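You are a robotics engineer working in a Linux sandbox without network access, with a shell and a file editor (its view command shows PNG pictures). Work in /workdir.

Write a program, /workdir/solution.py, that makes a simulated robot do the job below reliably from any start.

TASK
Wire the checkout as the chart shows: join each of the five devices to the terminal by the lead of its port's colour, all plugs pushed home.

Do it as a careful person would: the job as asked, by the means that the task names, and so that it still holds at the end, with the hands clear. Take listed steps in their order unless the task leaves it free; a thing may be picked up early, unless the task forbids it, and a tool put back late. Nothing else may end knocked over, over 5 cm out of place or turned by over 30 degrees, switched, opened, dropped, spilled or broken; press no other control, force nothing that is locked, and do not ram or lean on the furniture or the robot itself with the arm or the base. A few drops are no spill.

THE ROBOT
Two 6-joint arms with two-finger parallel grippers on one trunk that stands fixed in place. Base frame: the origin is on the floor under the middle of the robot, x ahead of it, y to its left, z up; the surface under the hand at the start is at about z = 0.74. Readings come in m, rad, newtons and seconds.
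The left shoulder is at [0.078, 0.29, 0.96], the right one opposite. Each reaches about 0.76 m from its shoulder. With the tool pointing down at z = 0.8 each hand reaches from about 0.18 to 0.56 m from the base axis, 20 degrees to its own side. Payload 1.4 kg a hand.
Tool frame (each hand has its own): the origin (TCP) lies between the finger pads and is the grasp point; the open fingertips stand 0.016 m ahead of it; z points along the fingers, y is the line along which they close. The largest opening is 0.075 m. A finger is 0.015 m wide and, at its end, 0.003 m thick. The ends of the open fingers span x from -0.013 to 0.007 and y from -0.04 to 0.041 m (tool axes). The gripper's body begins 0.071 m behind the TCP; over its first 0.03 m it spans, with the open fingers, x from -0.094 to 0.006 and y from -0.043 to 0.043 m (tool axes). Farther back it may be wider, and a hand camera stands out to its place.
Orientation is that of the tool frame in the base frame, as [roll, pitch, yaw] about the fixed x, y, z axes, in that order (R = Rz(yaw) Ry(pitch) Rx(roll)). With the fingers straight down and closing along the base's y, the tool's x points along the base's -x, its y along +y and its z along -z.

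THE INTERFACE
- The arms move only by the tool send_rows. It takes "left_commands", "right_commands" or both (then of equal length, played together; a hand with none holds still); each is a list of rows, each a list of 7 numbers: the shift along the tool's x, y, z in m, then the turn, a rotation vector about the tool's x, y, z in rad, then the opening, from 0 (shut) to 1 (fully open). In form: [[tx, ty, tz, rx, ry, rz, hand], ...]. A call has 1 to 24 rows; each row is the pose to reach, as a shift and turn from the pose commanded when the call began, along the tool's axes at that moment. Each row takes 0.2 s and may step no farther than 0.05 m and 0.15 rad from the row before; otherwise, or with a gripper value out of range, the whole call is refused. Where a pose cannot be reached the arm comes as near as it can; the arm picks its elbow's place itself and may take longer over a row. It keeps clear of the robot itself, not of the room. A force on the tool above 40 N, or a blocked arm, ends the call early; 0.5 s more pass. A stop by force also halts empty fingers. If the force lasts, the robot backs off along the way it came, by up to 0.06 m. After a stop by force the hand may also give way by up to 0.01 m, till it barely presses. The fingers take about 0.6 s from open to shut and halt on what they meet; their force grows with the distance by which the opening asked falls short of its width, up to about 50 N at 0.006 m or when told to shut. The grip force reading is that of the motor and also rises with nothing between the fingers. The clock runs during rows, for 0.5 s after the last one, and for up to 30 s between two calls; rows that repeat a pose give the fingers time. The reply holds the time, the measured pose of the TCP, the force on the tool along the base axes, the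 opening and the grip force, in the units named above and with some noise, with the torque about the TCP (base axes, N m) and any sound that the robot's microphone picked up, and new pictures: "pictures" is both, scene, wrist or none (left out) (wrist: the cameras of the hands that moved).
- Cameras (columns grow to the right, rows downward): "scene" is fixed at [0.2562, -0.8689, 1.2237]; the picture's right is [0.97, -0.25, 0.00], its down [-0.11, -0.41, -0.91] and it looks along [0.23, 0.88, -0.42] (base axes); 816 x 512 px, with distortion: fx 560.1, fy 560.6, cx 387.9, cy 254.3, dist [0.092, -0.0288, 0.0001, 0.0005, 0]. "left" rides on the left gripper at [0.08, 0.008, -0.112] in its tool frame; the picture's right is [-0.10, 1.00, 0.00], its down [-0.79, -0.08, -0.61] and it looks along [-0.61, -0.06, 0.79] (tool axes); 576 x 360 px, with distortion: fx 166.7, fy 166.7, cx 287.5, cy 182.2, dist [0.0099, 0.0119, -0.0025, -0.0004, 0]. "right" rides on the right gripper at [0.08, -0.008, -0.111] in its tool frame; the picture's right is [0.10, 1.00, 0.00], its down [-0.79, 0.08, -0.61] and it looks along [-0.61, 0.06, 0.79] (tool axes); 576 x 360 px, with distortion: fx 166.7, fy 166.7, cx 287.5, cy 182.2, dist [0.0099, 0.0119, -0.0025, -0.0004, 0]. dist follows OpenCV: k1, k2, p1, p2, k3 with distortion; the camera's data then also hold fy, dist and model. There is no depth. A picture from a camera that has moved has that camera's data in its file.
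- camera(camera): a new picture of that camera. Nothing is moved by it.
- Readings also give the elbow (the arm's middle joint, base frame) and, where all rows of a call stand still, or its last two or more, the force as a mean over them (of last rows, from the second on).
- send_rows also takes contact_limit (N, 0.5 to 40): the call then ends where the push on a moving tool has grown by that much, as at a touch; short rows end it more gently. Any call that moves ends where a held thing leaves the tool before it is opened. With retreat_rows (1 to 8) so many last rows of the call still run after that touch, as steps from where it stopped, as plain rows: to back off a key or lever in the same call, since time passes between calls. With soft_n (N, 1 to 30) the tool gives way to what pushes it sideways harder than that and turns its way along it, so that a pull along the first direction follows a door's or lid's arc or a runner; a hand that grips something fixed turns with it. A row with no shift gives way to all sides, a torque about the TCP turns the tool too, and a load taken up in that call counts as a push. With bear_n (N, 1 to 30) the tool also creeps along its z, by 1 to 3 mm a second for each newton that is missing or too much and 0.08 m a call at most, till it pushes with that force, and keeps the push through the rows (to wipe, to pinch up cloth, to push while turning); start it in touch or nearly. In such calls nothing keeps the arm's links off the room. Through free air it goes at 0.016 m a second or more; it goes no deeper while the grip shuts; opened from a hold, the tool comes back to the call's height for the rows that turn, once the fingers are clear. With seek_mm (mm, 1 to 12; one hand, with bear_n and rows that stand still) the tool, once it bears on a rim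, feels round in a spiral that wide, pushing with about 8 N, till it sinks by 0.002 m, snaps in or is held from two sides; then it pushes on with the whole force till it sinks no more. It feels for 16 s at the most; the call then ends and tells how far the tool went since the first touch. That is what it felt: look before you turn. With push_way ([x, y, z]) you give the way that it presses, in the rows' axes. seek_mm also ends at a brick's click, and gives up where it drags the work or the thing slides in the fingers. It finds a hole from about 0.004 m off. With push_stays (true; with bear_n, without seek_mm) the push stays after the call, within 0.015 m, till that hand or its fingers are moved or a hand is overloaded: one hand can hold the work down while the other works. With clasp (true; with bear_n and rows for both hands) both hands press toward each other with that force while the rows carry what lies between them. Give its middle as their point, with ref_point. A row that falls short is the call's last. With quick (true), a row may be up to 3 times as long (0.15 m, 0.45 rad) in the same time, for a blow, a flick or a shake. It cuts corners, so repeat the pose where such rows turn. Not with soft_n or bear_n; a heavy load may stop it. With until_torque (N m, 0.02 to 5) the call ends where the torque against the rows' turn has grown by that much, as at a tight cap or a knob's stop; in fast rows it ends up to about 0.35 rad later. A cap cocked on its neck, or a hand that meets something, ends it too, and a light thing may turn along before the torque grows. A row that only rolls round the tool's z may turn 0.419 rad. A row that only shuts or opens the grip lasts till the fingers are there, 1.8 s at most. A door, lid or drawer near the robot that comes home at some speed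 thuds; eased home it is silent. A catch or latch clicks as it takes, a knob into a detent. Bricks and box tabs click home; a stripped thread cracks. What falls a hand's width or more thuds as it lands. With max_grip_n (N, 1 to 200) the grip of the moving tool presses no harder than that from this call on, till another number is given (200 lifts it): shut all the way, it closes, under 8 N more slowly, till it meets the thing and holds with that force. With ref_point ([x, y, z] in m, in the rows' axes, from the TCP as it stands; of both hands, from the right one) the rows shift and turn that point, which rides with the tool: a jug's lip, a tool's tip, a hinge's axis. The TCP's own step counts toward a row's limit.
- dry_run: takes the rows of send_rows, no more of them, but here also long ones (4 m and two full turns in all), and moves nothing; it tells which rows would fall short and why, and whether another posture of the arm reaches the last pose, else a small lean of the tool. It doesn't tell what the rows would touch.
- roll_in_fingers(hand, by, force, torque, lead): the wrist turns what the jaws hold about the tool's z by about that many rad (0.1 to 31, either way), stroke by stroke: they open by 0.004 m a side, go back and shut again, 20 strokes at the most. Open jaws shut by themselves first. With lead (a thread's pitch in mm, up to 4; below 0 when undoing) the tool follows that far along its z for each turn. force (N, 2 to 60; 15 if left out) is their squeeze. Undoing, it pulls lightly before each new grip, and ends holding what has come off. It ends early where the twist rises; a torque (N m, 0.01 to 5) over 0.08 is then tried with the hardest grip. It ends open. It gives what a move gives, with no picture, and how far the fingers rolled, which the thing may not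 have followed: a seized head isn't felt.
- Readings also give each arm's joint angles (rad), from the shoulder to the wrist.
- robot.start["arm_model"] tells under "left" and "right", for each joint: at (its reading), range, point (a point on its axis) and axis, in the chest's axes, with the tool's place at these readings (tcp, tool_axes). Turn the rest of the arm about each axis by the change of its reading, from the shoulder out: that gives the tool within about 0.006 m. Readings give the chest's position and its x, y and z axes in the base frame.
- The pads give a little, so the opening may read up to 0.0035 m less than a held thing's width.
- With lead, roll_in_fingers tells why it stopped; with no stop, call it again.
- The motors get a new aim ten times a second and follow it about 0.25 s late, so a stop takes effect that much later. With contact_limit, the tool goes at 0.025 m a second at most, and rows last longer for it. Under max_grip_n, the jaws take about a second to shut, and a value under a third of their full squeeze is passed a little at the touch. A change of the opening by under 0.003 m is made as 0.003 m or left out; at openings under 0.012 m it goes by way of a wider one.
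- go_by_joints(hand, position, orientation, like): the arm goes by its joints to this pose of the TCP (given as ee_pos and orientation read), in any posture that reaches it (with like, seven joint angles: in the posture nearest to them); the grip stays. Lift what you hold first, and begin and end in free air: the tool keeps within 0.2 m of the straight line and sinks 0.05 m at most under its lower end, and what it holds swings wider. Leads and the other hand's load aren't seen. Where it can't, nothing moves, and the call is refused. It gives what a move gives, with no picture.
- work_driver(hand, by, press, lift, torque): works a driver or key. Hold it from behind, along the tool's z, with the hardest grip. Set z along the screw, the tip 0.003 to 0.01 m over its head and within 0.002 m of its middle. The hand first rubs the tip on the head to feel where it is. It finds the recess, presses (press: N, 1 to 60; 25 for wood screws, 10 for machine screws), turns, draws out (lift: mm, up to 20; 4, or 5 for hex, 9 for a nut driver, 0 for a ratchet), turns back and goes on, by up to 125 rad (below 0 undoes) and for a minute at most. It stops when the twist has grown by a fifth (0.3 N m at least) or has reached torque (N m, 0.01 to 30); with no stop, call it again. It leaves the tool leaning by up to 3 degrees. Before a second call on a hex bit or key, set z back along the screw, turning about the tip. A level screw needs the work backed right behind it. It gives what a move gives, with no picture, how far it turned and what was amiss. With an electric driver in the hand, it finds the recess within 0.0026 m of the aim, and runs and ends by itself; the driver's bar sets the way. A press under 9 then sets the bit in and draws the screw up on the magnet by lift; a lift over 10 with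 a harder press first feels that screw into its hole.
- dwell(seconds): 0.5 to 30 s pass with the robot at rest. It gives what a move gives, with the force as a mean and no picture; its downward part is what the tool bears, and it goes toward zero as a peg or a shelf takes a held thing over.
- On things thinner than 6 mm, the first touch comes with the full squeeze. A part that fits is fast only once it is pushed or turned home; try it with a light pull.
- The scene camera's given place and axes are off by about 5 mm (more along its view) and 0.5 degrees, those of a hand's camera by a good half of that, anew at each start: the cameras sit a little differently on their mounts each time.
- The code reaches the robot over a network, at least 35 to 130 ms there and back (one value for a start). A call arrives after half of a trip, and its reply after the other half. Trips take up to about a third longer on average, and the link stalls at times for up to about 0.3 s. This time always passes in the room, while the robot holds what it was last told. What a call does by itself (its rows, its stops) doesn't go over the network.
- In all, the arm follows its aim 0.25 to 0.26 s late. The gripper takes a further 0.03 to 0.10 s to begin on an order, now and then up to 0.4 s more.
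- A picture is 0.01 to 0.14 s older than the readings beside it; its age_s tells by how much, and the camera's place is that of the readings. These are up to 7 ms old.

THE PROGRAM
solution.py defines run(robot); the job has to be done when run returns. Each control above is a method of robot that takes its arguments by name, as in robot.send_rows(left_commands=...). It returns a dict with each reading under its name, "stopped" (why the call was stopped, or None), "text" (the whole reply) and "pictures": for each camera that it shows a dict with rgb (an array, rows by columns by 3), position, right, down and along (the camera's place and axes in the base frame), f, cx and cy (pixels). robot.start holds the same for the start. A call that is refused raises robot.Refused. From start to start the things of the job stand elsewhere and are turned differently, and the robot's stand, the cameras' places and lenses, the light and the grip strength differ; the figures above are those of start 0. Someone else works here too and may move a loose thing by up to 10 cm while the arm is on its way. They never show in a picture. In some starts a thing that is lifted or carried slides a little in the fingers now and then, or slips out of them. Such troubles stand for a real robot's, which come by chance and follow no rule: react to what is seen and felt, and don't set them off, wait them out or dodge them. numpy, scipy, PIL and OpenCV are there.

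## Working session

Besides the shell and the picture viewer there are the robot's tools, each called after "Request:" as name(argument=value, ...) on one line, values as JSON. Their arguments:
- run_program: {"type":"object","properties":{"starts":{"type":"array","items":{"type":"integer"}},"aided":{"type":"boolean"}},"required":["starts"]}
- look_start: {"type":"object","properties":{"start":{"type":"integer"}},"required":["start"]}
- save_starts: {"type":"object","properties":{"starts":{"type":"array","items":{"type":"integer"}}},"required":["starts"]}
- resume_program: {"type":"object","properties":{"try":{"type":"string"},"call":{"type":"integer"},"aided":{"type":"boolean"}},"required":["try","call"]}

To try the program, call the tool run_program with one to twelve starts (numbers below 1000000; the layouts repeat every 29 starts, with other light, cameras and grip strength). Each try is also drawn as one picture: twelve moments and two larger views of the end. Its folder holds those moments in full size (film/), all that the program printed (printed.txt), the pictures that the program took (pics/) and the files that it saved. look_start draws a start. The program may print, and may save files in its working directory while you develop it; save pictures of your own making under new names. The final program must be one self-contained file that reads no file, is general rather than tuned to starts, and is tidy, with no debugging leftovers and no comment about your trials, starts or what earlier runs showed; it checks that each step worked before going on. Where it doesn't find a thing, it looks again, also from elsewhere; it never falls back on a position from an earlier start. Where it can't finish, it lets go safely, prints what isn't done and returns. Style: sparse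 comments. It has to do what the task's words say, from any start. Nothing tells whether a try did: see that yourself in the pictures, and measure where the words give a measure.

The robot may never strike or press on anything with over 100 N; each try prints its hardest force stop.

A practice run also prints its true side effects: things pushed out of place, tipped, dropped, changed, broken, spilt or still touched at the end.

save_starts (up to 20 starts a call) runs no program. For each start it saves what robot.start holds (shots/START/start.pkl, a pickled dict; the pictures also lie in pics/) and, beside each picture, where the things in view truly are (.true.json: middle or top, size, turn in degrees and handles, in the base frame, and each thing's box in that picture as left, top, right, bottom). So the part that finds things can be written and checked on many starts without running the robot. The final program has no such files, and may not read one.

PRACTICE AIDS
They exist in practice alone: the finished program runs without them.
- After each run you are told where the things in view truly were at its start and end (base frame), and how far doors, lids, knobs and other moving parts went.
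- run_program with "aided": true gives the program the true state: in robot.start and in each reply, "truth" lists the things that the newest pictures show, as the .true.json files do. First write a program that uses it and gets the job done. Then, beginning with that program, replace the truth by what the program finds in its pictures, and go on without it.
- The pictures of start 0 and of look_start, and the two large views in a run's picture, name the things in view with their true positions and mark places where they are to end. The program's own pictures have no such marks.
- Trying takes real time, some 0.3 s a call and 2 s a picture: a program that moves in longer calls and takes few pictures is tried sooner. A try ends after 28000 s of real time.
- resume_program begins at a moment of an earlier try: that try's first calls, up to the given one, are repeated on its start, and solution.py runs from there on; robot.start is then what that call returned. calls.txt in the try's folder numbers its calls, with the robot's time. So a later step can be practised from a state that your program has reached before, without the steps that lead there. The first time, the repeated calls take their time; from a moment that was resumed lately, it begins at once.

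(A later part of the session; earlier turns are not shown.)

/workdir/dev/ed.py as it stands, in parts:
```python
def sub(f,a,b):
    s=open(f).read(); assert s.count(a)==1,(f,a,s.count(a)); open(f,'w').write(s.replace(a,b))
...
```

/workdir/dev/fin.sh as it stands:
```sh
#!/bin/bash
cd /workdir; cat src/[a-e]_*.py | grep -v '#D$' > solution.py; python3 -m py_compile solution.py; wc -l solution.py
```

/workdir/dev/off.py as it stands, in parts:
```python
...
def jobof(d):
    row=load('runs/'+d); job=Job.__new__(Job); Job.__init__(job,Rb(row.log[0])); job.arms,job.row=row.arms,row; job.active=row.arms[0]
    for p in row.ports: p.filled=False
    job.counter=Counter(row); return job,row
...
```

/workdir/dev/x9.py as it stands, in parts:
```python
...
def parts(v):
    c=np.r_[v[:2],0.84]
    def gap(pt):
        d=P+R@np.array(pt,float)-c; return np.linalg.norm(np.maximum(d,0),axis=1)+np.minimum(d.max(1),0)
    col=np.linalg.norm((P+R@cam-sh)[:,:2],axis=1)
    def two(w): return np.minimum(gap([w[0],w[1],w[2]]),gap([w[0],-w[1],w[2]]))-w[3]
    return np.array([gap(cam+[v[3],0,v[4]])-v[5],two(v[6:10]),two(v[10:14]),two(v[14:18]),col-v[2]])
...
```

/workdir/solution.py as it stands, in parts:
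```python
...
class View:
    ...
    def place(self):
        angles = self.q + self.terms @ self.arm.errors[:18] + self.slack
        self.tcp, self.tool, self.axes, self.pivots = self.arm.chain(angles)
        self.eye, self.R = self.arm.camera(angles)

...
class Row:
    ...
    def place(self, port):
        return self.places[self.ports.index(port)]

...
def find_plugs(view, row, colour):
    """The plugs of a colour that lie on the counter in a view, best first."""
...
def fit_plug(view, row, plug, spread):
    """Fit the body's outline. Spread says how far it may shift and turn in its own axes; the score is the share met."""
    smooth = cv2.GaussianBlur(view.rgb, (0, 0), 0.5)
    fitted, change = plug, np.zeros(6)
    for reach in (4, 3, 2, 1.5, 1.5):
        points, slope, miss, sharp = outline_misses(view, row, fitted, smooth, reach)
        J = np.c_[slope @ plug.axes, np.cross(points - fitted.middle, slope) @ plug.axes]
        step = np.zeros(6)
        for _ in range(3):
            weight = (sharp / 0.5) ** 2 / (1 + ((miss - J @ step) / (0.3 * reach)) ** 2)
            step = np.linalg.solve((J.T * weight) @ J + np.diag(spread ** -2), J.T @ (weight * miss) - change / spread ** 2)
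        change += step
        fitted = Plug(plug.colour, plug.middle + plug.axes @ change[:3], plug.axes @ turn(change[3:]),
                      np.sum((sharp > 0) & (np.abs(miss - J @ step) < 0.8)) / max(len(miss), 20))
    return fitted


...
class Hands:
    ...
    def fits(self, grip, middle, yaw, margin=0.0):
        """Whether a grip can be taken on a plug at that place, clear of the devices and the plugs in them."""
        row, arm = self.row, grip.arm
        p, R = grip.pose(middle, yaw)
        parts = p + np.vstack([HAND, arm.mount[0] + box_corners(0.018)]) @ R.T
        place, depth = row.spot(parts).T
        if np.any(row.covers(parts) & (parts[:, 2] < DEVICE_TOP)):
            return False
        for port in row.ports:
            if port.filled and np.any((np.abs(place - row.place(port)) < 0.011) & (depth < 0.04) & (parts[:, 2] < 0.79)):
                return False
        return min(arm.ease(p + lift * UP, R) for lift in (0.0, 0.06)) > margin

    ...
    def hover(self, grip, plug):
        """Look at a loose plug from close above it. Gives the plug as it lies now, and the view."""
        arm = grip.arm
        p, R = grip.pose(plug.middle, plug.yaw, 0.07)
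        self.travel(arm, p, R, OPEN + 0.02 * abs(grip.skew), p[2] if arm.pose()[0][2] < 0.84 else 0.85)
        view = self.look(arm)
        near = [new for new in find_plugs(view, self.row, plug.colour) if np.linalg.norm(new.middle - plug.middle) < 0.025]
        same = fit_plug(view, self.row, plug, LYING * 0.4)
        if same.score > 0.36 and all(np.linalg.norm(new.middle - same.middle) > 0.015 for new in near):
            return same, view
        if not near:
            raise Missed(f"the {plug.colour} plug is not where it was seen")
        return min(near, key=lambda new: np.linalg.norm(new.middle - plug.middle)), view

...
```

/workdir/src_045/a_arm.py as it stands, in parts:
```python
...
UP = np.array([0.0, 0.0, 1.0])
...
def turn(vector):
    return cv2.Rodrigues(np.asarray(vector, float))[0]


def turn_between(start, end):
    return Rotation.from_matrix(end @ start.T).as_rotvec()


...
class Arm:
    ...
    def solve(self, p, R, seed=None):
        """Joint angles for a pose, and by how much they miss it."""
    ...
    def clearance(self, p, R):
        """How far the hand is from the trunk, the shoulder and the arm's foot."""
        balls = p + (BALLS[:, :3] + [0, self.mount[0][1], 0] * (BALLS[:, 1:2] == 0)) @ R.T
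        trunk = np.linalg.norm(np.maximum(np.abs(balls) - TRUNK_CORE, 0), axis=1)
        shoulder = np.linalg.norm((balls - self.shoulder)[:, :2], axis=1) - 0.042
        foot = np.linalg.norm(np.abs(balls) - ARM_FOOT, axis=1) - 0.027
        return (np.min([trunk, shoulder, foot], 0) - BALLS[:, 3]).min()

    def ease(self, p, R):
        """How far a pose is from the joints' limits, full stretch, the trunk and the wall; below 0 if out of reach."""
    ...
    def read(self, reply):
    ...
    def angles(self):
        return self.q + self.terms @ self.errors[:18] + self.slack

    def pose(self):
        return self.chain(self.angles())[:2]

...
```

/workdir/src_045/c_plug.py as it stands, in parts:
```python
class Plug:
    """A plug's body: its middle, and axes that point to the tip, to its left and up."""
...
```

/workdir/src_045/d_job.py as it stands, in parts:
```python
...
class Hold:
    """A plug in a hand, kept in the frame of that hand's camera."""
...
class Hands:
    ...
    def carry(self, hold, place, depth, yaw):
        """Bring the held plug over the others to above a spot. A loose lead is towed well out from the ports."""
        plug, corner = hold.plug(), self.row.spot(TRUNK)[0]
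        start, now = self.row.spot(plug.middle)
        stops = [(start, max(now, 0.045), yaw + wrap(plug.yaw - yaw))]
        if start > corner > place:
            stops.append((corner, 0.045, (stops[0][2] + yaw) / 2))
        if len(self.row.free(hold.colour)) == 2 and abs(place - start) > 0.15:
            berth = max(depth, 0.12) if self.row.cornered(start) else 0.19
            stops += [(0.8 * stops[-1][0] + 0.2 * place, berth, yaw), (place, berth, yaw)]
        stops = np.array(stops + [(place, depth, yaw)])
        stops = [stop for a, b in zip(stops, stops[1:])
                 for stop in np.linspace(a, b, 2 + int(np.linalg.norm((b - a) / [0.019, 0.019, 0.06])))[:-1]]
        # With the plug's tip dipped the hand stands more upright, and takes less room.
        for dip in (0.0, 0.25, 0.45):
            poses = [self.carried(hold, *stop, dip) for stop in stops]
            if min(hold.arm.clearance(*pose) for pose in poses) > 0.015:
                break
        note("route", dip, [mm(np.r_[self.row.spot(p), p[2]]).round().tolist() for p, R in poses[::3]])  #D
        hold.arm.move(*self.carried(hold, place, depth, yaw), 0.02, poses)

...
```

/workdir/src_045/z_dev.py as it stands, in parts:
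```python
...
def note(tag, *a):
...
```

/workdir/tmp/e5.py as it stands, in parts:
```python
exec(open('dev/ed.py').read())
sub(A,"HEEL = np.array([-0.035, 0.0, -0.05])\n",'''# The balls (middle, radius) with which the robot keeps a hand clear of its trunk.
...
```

```bash
cd /workdir && grep -nE '====|TROUBLE|trouble|STOPPED|taken|covered' runs/047_start308/notes.txt | cut -c1-170 | head -70
```

```text
22:42 ==== shift red [-72.7  82.2] -21 right 0.6  -> (array([-30.2, 128. ]), 0) t 65.8
32:71 ==== shift yellow [-283.8   53. ] 27 right 0.6  -> (array([-334.2,  128. ]), 0) t 97.4
42:100 ==== wire white [-234.6  125.5] -19 right 0.6  -> -305.9 t 129.7
73:145 ==== wire white [-172.6   84.9] 38 right 0.6  -> -73.6 t 183.0
104:190 ==== shift red [27.7 47.9] -24 left 0.6  -> (array([-78.2,  80. ]), 0) t 234.4
111:206 covered
117:224 ==== shift green [193.8  24.9] 33 left 0.6  -> (array([193.8, 160. ]), 0) t 277.4
125:244 trouble <run_path>.Trouble: the left arm fell short
127:258 TROUBLE the left arm fell short
130:261 ==== wire blue [184.5 127.2] 58 left 0.6  -> 243.1 t 318.6
137:273 covered
163:300 ==== wire blue [131.8  66.1] -24 left 0.6  -> 34.1 t 370.7
194:339 ==== wire red [-74.9  78.6] 5 left 0.6  -> 141.1 t 413.3
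201:352 covered
224:377 ==== wire red [64.9 80.7] 20 left 0.6  -> 70.4 t 461.1
234:397 covered
257:421 ==== wire yellow [-334.6  128. ] 7 right 0.6  -> -1.7 t 512.1
264:435 covered
289:464 ==== wire yellow [-131.3  131.9] -70 right 0.6  -> -226.6 t 564.9
313:500   STOPPED stopped in row 10 (right hand): the arm was blocked; the commanded pos
334:522 ==== shift green [217.4 144.8] -3 left 0.6  -> (array([-30.2, 144. ]), 0) t 634.1
344:549 ==== wire green [-26.9 147.4] 2 right 0.6  -> -146.8 t 667.2
373:589 ==== wire green [-43.1 121.7] 71 right 0.6  -> -37.9 t 718.1
402:626   STOPPED stopped in row 10 (right hand): the force on the tool passed its limit
```

```bash
cd /workdir && sed -n 283,300p runs/047_start303/notes.txt | cut -c1-400; echo; sed -n 115,130p runs/047_start308/notes.txt | cut -c1-400; echo; sed -n 373,410p runs/047_start308/notes.txt | cut -c1-200; cat dev/off.py; cat dev/c1.py
```

```text
421   lean [12.4  0.4  0.4] [ 0.  -0.2 -0.2] 24 [ 509. -225.  774.] -90.0 90
422   end [11.8  0.7 -0.1] [ 0.1 -0.  -0.1] [ 509. -225.  774.] -90.0 90
425 ==== wire green [173.5 169.8] -8 right 0.72  -> -145.2 t 518.9
428 look right 7 [-0.5  0.2  1.   1.7  0.5  0.6]
430 look right 7 [-0.5  0.2  0.9  1.  -0.5  1. ]
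430 low [0.3507 0.1808 0.7491] -5.9 0.9
437 look right 7 [-0.5  0.2  0.9  1.   0.1  0.3]
437 shut [-0.2  0.5  0.1] 0.0171 lift 0.0
437 hold true 0 moved [4.5 0.3 0. ] [-0.  -0.  -0.7] tip [ 4.5 -0.   0. ] score 0.68 from tcp [15.3  0.4 -9.2] pitch 0.0
437 route 0.25 [[176.0, 176.0, 813.0], [133.0, 192.0, 813.0], [85.0, 203.0, 813.0], [30.0, 203.0, 813.0], [-26.0, 203.0, 813.0], [-82.0, 203.0, 813.0], [-138.0, 203.0, 813.0], [-175.0, 186.0, 813.0], [-175.0, 135.0, 813.0], [-175.0, 84.0, 813.0]]
437 trouble <run_path>.Unreachable: the right arm cannot reach that far
437 route 0.25 [[176.0, 176.0, 813.0]]
440 TROUBLE the right arm cannot reach that far
444 look left 2 [-0.8  0.1 -0.1 -0.3  3.8  2.8]
444 plugs r: b: g:(280 159 -6),(171 172 -8) y: w:
444 ==== wire green [171.4 171.9] -8 right 0.72  -> -144.9 t 548.4
448 look right 7 [-0.4  0.1  0.5  0.8  0.   0.3]
450 look right 6 [-0.3  0.   0.4  0.7  0.4  1.4]

224 look right 6 [-0.1  0.4  0.8  1.   0.6  0.1]
224 plugs r:(-75 79 5),(-113 70 -77) b:(86 48 26),(181 101 29) g:(194 25 33),(297 104 56) y:(-334 128 7),(-396 81 58) w:
224 ==== shift green [193.8  24.9] 33 left 0.6  -> (array([193.8, 160. ]), 0) t 277.4
228 look left 5 [ 0.1 -0.1 -0.1 -0.  -0.2  0.4]
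230 look left 3 [ 0.3 -0.6 -0.4 -0.  -0.8 -0.6]
230 low [0.4834 0.1993 0.7491] 31.3 0.9
237 look left 2 [ 0.1  0.   0.   0.  -0.4 -0.1]
237 shut [-0.2  0.5 -0.1] 0.0171 lift 0.0
237 hold true 0 moved [ 0.8  0.6 -0. ] [-0.   0.  -0.2] tip [ 0.8  0.6 -0. ] score 0.85 from tcp [  9.7   0.6 -10.1] pitch -0.0
237 route 0.0 [[190.0, 53.0, 810.0], [191.0, 85.0, 810.0], [192.0, 117.0, 810.0], [193.0, 149.0, 810.0]]
244 trouble <run_path>.Trouble: the left arm fell short
244 route 0.0 [[185.0, 154.0, 810.0]]
258 TROUBLE the left arm fell short
261 look left 4 [-0.3 -0.  -0.1 -0.2  0.9  1. ]
261 plugs r:(-75 78 6),(-114 70 -77) b:(185 127 58),(87 48 24) g:(217 144 -2),(309 126 -3) y:(-335 128 7),(-397 81 58) w:
261 ==== wire blue [184.5 127.2] 58 left 0.6  -> 243.1 t 318.6

589 ==== wire green [-43.1 121.7] 71 right 0.6  -> -37.9 t 718.1
592 look right 4 [ 0.  -0.3 -0.8 -0.7  0.4 -1. ]
594 look right 4 [-0.1 -0.2 -0.4 -0.3  0.6 -0.3]
594 low [ 0.3891 -0.0372  0.7491] 72.2 0.94
601 look right 4 [ 0.2 -0.  -0.   0.  -0.1 -0.3]
601 shut [-1.6 -1.6  0.8] 0.0169 lift 0.003
601 hold true 0 moved [0.8 1.3 0. ] [ 0. -0.  0.] tip [0.8 1.3 0. ] score 0.93 from tcp [ 11.8   1.3 -14.1] pitch 0.0
601 route 0.0 [[-52.0, 126.0, 814.0], [-55.0, 119.0, 814.0], [-58.0, 111.0, 814.0], [-60.0, 104.0, 814.0], [-63.0, 95.0, 814.0], [-65.0, 87.0, 814.0], [-67.0, 79.0, 814.0], [-69.0, 70.0, 814.0]]
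604 look right 8 [ 0.3  0.  -0.1  0.1 -0.2 -0.9]
604 check true 1 moved [ 0.1 -0.1  0.2] [ 0. -0.  0.] tip [ 0.1 -0.1  0.2] score 0.94 from tcp [ 11.9   1.2 -13.9] pitch 0.6
607   step [-28.2   1.3   0.8] [-0.3  0.9 -0.1] [468. -36. 776.] -89.0 89
608   step [-25.7   3.6   0.8] [ 0.2  0.5 -0.1] [471. -33. 776.] -89.0 90
609   step [-20.2   2.7   0.2] [ 0.4  0.5 -0.2] [476. -34. 775.] -89.0 90
610   step [-13.2   1.7   1.2] [0.5 0.4 0.1] [483. -35. 776.] -89.0 90
611   step [-9.1  0.6  0.9] [0.  1.1 0. ] [488. -36. 776.] -89.0 89
612 look right 5 [ 0.3 -0.2  0.2  0.6  0.6 -0.4]
613   step [-4.4 -0.7  0.3] [-0.   1.2 -0.1] [493. -37. 776.] -89.0 89
614   step [-3.8 -0.5 -0.1] [-0.3  1.1  0.3] [493. -37. 775.] -89.0 89
615   step [-0.7 -0.6 -0.8] [-0.2  1.   0.2] [496. -37. 775.] -89.0 89
616   step [2.7 0.3 0.5] [0.  0.7 0.1] [500. -36. 776.] -89.0 90
617   step [ 1.1 -0.9 -4.5] [-0.3  1.5  0.1] [498. -37. 771.] -89.0 88
618   step [ 3.3  0.4 -1. ] [-0.1  1.3  0.1] [500. -36. 775.] -89.0 88
619   step [ 3.5  0.2 -1. ] [-0.1  1.3  0.1] [500. -36. 775.] -89.0 88
620   step [ 4.4  0.1 -0.5] [-0.2  1.5  0.1] [500. -36. 775.] -89.0 88
621   lean [ 5.8 -0.2  0.1] [-0.1  1.3 -0.1] 6 [501. -36. 775.] -89.0 88
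622   lean [ 7.2 -0.6  0.3] [-0.1  1.2 -0.1] 12 [503. -37. 775.] -89.0 88
623   lean [ 8.3 -0.6 -0.3] [-0.1  1.2  0.1] 22 [504. -37. 775.] -89.0 88
624   lean [ 9.4 -0.4 -0.1] [-0.   1.   0.1] 24 [505. -37. 775.] -89.0 88
625   lean [10.2 -0.5  0.3] [-0.   1.   0.1] 27 [506. -37. 775.] -89.0 88
626   STOPPED stopped in row 10 (right hand): the force on the tool passed its limit
626    ['heard: snap']
626   lean [12.5 -0.9 -0.4] [ 1.1  1.8 -0. ] 30 [509. -36. 775.] -90.0 88
627   end [13.  -1.  -0.7] [ 1.1  1.6 -0.2] [509. -36. 775.] -90.0 88
632 look right 6 [-0.8  0.1  0.6  0.9 -0.2  2.4]
632 seat white -307.1 [-0.1  0.  -0.1] 0.68
632 seat yellow -227.1 [-0.2  0.5  0. ] 0.84
634 look right 7 [ 0.9 -0.3  0.4  1.5 -3.4 -1. ]
634 seat green -147.1 [ 0.4 -0.4 -0. ] 0.76
import sys,pickle,time,glob
for f in ('a_arm','b_view','c_plug','d_job','e_plan'): exec(open(f'src/{f}.py').read())
np.set_printoptions(precision=4,suppress=True,linewidth=170)
class Rb:
    def __init__(s,st): s.start=st
def resid(row):
    o={0.0:[],LABEL:[]}
    for v in row.views:
        for i,h,px,sp in v.marks: o[h].append(px-v.project(row.middle(i)+h*UP))
    return {k:(len(x),np.median(np.abs(x),0)*1.48,np.std(x,0)) for k,x in o.items() if x}
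def replay(d):
    L=pickle.load(open(d+'/log.pkl','rb')); rb=Rb(L[0])
    A=[Arm(rb,'left'),Arm(rb,'right')]; row=Row(A); n={'left':0,'right':0}
    for r in L[2:]:
        for a in A: a.read(r)
        for a in A:
            if a.name in r.get('pictures',{}):
                v=View(a,r['pictures'][a.name]); v.reply=r
                if not row.ports: row.begin(v); continue
                n[a.name]+=1
                if row.register(v,n[a.name]<5) and n[a.name]<12: row.discover(v)
    print(row.prune(),resid(row)); row.adjust(); row.truth=L[0].get('truth')
    return row

def load(d):
    D=pickle.load(open(d+'/log.pkl','rb')); rb=Rb(D['log'][0]); A=[Arm(rb,'left'),Arm(rb,'right')]
    for a,x in zip(A,D['arms']): a.__dict__.update(x)
    row=Row(A); row.yaw,row.distance,row.places=D['row']
    for x in D['ports']: p=Port(''); p.__dict__.update(x); row.ports.append(p)
    for x in D['views']:
        v=View.__new__(View); v.__dict__.update(x); v.arm=A[x['side']=='right']; v.rgb=v.rgb.astype(np.float32)/(0.7 if v.rgb.dtype==np.uint8 else 1); v.marks=[(row.ports[m[0]],*m[1:]) for m in x['marks']]; row.views.append(v)
    row.complete=True; row.log=D['log']; row.by={getattr(v,'call',0):v for v in row.views}
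    return row
def top(v,row,s0=-0.5,s1=0.45,d1=0.33,z=TABLE+0.008,cell=0.001):
    s,d=np.meshgrid(np.arange(s1,s0,-cell),np.arange(-0.04,d1,cell))
    P=row.point(s[...,None],d[...,None],z); im=v.sample(P)*np.where(v.sees(P),1,0.4)[...,None]
    return np.clip(im[...,::-1]*1.2,0,255).astype(np.uint8).copy(), (lambda p:(int((s1-row.spot(p)[0])/cell),int((row.spot(p)[1]+0.04)/cell)))

def rebalance(v,row):
    v.balance(row.point(v.eye @ row.along + np.linspace(-0.25, 0.25, 40)[:, None, None], np.linspace(0.01, 0.2, 20)[:, None], TABLE))

def note(*a): pass
def jobof(d):
    row=load('runs/'+d); job=Job.__new__(Job); Job.__init__(job,Rb(row.log[0])); job.arms,job.row=row.arms,row; job.active=row.arms[0]
    for p in row.ports: p.filled=False
    job.counter=Counter(row); return job,row
def gs(g): return '%s%.2f/%d%s%s'%(g.arm.name[0],g.tilt,g.back*1000,'f'*bool(g.flip),' r%.2f'%g.roll if g.roll else '')
# calls: c1.py run from to
exec(open('dev/off.py').read())
row=load('runs/'+sys.argv[1])
for r in row.log[1:]:
    if int(sys.argv[2])<=r['call']<=int(sys.argv[3]) and 'args' in r:
        s='left' if 'left_commands' in r['args'] else 'right'
        rows=r['args'][s+'_commands']
        print(r['call'],s[0],len(rows),np.round(rows[-1],3),'|',np.round(r[s+'_ee_pos'],3),np.round(r[s+'_joint angles'],2),np.round(r[s+'_force']),r[s+'_opening'],(r['stopped'] or '')[:50])
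```

```bash
cd /workdir && cat > tmp/q.py <<'EOF'
exec(open('dev/off.py').read())
job,row=jobof('047_start303')
v=row.by[437]; arm=v.arm
arm.read(v.reply); arm.slack=v.slack
plug=Plug('green',np.array([0.3507+0.0045,0.1808,0.7491]),turn(np.radians(-6.6)*UP))
hold=Hold(v,plug)
def mv(p,R,step=0.035,by=()):
    q=arm.angles(); poses=[arm.pose(),*by,(p,R)]
    for (start, axes), (end, turned) in zip(poses, poses[1:]):
        swing = turn_between(axes, turned)
        count = int(max(np.linalg.norm(end - start) / step, np.linalg.norm(swing) / (3 * step))) + 1
        for share in np.arange(1, count + 1) / count:
            q2,miss=arm.solve(start + share * (end - start), turn(share * swing) @ axes, q)
            print(np.round(start+share*(end-start),3),np.round(q2,2),round(miss,4),round(np.abs(q2-q).max(),2),round(arm.ease(end,turned),3),round(arm.clearance(end,turned),3))
            q=q2
arm.move=mv
def mm(x): return np.round(np.array(x)*1000,1)
print(arm.limits.T)
job.carry(hold,-0.145-0.03,0.055,row.yaw)
EOF
python3 tmp/q.py 2>&1 | cut -c1-150 | head -50
```

```text
[[-2.5831 -1.5359  0.0349 -1.5359  0.0349 -2.0595]
 [ 3.0194  2.0595  3.0543  1.5359  3.1067  2.0595]]
[0.342 0.182 0.769] [1.16 1.23 0.77 0.9  2.2  1.18] 0.0 0.07 -0.888 0.04
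[0.342 0.182 0.78 ] [1.15 1.24 0.7  0.98 2.16 1.18] 0.0 0.08 -0.888 0.04
[0.343 0.182 0.791] [1.13 1.26 0.6  1.07 2.11 1.17] 0.0 0.1 -0.888 0.04
[0.343 0.182 0.802] [1.11 1.32 0.43 1.19 2.06 1.17] 0.0 0.16 -0.888 0.04
[0.344 0.182 0.813] [1.1  1.52 0.03 1.47 2.01 1.16] 0.0039 0.4 -0.888 0.04
[0.338 0.167 0.813] [1.1  2.06 0.03 1.54 2.   1.13] 0.7515 0.54 0.044 0.035
[0.333 0.153 0.813] [1.09 2.06 0.03 1.54 2.   1.09] 0.7607 0.03 0.161 0.031
[0.328 0.139 0.813] [1.09 2.06 0.03 1.54 1.99 1.06] 0.7703 0.03 0.247 0.027
[0.323 0.124 0.813] [1.08 2.06 0.03 1.54 1.98 1.02] 0.7801 0.03 0.32 0.023
[0.317 0.11  0.813] [1.08 2.06 0.03 1.54 1.98 0.99] 0.7901 0.03 0.341 0.02
[0.318 0.091 0.813] [1.06 2.06 0.03 1.54 1.97 0.97] 0.7961 0.02 0.346 0.02
[0.318 0.073 0.813] [1.04 2.06 0.03 1.54 1.97 0.95] 0.8021 0.02 0.35 0.021
[0.319 0.054 0.813] [1.02 2.06 0.03 1.54 1.96 0.92] 0.8087 0.02 0.355 0.021
[0.319 0.036 0.813] [0.99 2.06 0.03 1.54 1.96 0.9 ] 0.816 0.02 0.36 0.021
[0.319 0.017 0.813] [0.97 2.06 0.03 1.54 1.95 0.87] 0.8241 0.03 0.365 0.021
[ 0.32  -0.002  0.813] [0.94 2.06 0.03 1.54 1.95 0.84] 0.8328 0.03 0.37 0.021
[ 0.32  -0.02   0.813] [0.91 2.06 0.03 1.54 1.94 0.81] 0.8421 0.03 0.375 0.022
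[ 0.32  -0.039  0.813] [0.88 2.06 0.03 1.54 1.93 0.78] 0.8521 0.03 0.38 0.022
[ 0.321 -0.057  0.813] [0.85 2.06 0.03 1.54 1.93 0.75] 0.8627 0.03 0.385 0.022
[ 0.321 -0.076  0.813] [0.81 2.06 0.03 1.54 1.92 0.71] 0.8738 0.04 0.39 0.022
[ 0.321 -0.094  0.813] [0.78 2.06 0.03 1.54 1.91 0.67] 0.8854 0.04 0.395 0.023
[ 0.322 -0.113  0.813] [0.74 2.06 0.03 1.54 1.89 0.63] 0.8973 0.04 0.4 0.023
[ 0.322 -0.131  0.813] [0.69 2.06 0.03 1.54 1.88 0.59] 0.9095 0.04 0.405 0.023
[ 0.322 -0.15   0.813] [0.65 2.06 0.03 1.54 1.87 0.54] 0.9218 0.05 0.41 0.023
[ 0.323 -0.169  0.813] [0.6  2.06 0.03 1.54 1.85 0.49] 0.934 0.05 0.415 0.024
[ 0.34  -0.168  0.813] [0.55 2.06 0.03 1.54 1.83 0.45] 0.9424 0.04 0.591 0.037
[ 0.357 -0.168  0.813] [0.51 2.06 0.03 1.54 1.81 0.41] 0.949 0.04 0.652 0.051
[ 0.373 -0.168  0.813] [0.48 2.06 0.03 1.54 1.79 0.38] 0.9542 0.03 0.716 0.066
[ 0.39  -0.167  0.813] [0.45 2.06 0.03 1.54 1.77 0.36] 0.9584 0.03 0.782 0.082
[ 0.407 -0.167  0.813] [0.42 2.06 0.03 1.54 1.76 0.34] 0.9621 0.03 0.772 0.098
[ 0.424 -0.167  0.813] [0.4  2.06 0.03 1.54 1.75 0.32] 0.9655 0.02 0.736 0.114
[ 0.441 -0.166  0.813] [0.38 2.06 0.03 1.54 1.73 0.3 ] 0.9687 0.02 0.698 0.131
[ 0.444 -0.166  0.812] [0.37 2.06 0.03 1.54 1.74 0.3 ] 1.0145 0.0 0.781 0.128
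[ 0.447 -0.166  0.811] [0.38 2.06 0.03 1.54 1.75 0.3 ] 1.0602 0.01 0.781 0.128
[ 0.449 -0.166  0.811] [0.38 2.06 0.03 1.54 1.77 0.29] 1.106 0.02 0.781 0.128
[ 0.452 -0.166  0.81 ] [0.39 2.06 0.03 1.54 1.78 0.29] 1.1522 0.02 0.781 0.128
[ 0.455 -0.166  0.809] [0.39 2.06 0.03 1.54 1.8  0.28] 1.1986 0.02 0.781 0.128
```

```bash
cd /workdir && cat dev/ed.py | head -30; cat > tmp/p.py <<'EOF'
exec(open('dev/ed.py').read())
sub(D, '''                break
        note("route"''', '''                break
        while poses and hold.arm.ease(*poses[0]) < -0.1:
            poses.pop(0)
        note("route"''')
EOF
python3 tmp/p.py && python3 tmp/q.py 2>&1 | cut -c1-150 | head -12; python3 -m pyflakes --version 2>&1 | head -1
```

```text
def sub(f,a,b):
    s=open(f).read(); assert s.count(a)==1,(f,a,s.count(a)); open(f,'w').write(s.replace(a,b))
def cut(f,a,b,new):
    s=open(f).read(); i=s.index(a); j=s.index(b,i) if b else len(s); open(f,'w').write(s[:i]+new+s[j:])
A='src/a_arm.py'; B='src/b_view.py'; C='src/c_plug.py'; D='src/d_job.py'; E='src/e_plan.py'; Z='src/z_dev.py'
[[-2.5831 -1.5359  0.0349 -1.5359  0.0349 -2.0595]
 [ 3.0194  2.0595  3.0543  1.5359  3.1067  2.0595]]
[0.341 0.179 0.769] [1.16 1.21 0.82 0.87 2.2  1.18] 0.0 0.05 0.044 0.035
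[0.34  0.176 0.78 ] [1.14 1.19 0.81 0.92 2.15 1.16] 0.0 0.05 0.044 0.035
[0.34  0.173 0.791] [1.13 1.17 0.78 0.97 2.1  1.15] 0.0 0.05 0.044 0.035
[0.339 0.17  0.802] [1.11 1.16 0.74 1.03 2.05 1.14] 0.0 0.06 0.044 0.035
[0.338 0.167 0.813] [1.09 1.16 0.69 1.09 2.   1.13] 0.0 0.06 0.044 0.035
[0.333 0.153 0.813] [1.09 1.04 0.93 0.96 1.99 1.09] 0.0 0.23 0.161 0.031
[0.328 0.139 0.813] [1.09 0.95 1.1  0.87 1.99 1.06] 0.0 0.17 0.247 0.027
[0.323 0.124 0.813] [1.08 0.87 1.24 0.78 1.98 1.02] 0.0 0.14 0.32 0.023
[0.317 0.11  0.813] [1.07 0.81 1.37 0.71 1.97 0.99] 0.0 0.13 0.341 0.02
[0.318 0.091 0.813] [1.05 0.74 1.48 0.65 1.97 0.97] 0.0 0.11 0.346 0.02
python3.13: No module named pyflakes
```

```bash
cd /workdir && dev/fin.sh && cat > dev/lint.py <<'EOF'
import ast, re, builtins, symtable
src=open('solution.py').read(); tree=ast.parse(src)
words=re.findall(r'[A-Za-z_]\w*',src)
from collections import Counter as Cn
n=Cn(words)
for node in ast.walk(tree):
    if isinstance(node,(ast.FunctionDef,ast.ClassDef)) and n[node.name]<2: print('unused def',node.name)
    if isinstance(node,ast.Attribute) and isinstance(node.ctx,ast.Store) and not any(isinstance(m,ast.Attribute) and m.attr==node.attr and isinstance(m.ctx,ast.Load) for m in ast.walk(tree)): print('unread attr',node.attr,node.lineno)
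for node in tree.body:
    if isinstance(node,ast.Assign):
        for t in node.targets:
            if isinstance(t,ast.Name) and n[t.id]<2: print('unused const',t.id)
for f in ast.walk(tree):
    if isinstance(f,ast.FunctionDef):
        st={m.id for m in ast.walk(f) if isinstance(m,ast.Name) and isinstance(m.ctx,ast.Store)}|{a.arg for a in f.args.args}
        ld={m.id for m in ast.walk(f) if isinstance(m,ast.Name) and isinstance(m.ctx,ast.Load)}
        u=st-ld-{'_','self'}
        if u: print('unused local',f.name,u)
top=symtable.symtable(src,'s','exec'); G={s.get_name() for s in top.get_symbols() if s.is_assigned() or s.is_imported() or s.is_namespace()}
def walk(t):
    for s in t.get_symbols():
        if s.is_global() and s.get_name() not in G and not hasattr(builtins,s.get_name()): print('undefined',s.get_name(),t.get_name())
    for c in t.get_children(): walk(c)
walk(top)
for i,l in enumerate(src.split('\n'),1):
    if len(l)>120: print('long',i,len(l))
print('triple blanks',len(re.findall(r'\n\n\n\n',src)))
EOF
python3 dev/lint.py; grep -n "note\|traceback\|truth\|open(" solution.py | head; grep -n "#" solution.py | cut -c1-160
```

```text
1741 solution.py
unused def run
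long 830 124
long 1085 121
long 1124 123
triple blanks 0
1209:        """Look at the held plug, and note it if it has slid. Tells whether it sits well enough to be plugged in."""
21:# The room between the last port on the left and the wall.
27:# Half sizes of a plug's body, and the length of the metal in front of it.
30:# The height at which a lying plug's middle shows; its shaded underside does not.
34:# How far a plug may differ from where it is expected: shifts and turns in its own axes.
44:# The fingers' tilt, and how far behind a plug's middle they hold it to keep clear of the device.
52:# The balls (middle, radius) with which the robot keeps a hand clear of its trunk.
57:# Ways for a carried plug to get round the trunk, nearer to the row or higher, the slightest first.
66:# Expected errors of an arm: joint offsets, sag, play, and the camera's turn and shift on its mount.
259:        # After a stop the commanded pose is known only roughly.
867:        # What is wider than a plug is no part of a lead.
1139:            # In a light grip the plug can turn, and lies down flat as it is pressed on the counter.
1244:        # With the plug's tip dipped the hand stands more upright, and takes less room.
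1278:                # Wedged: the pin is in the hole, but not in line with it.
1285:                # The camera is least sure along its line of sight; a tip that met the face tells that error.
1327:            # A plug wedges when its rear rides up or sinks, so the push slants against that.
1592:            # The other plug would be towed to where it cannot be gripped.
```

```bash
cd /workdir && cat > tmp/p.py <<'EOF'
exec(open('dev/ed.py').read())
sub(C, '''            step = np.linalg.solve((J.T * weight) @ J + np.diag(spread ** -2), J.T @ (weight * miss) - change / spread ** 2)
''', '''            step = np.linalg.solve((J.T * weight) @ J + np.diag(spread ** -2),
                                   J.T @ (weight * miss) - change / spread ** 2)
''')
sub(D, '''        for port in row.ports:
            if port.filled and np.any((np.abs(place - row.place(port)) < 0.011) & (depth < 0.04) & (parts[:, 2] < 0.79)):
                return False
''', '''        low = (depth < 0.04) & (parts[:, 2] < 0.79)
        if any(port.filled and np.any(np.abs(place[low] - row.place(port)) < 0.011) for port in row.ports):
            return False
''')
sub(D, '''        near = [new for new in find_plugs(view, self.row, plug.colour) if np.linalg.norm(new.middle - plug.middle) < 0.025]
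''', '''        found = find_plugs(view, self.row, plug.colour)
        near = [new for new in found if np.linalg.norm(new.middle - plug.middle) < 0.025]
''')
EOF
python3 tmp/p.py && dev/fin.sh && python3 dev/lint.py && rm -rf src_048 && cp -r src src_048 && cp solution.py tmp/solution_048.py
```

```text
1743 solution.py
unused def run
triple blanks 0
```

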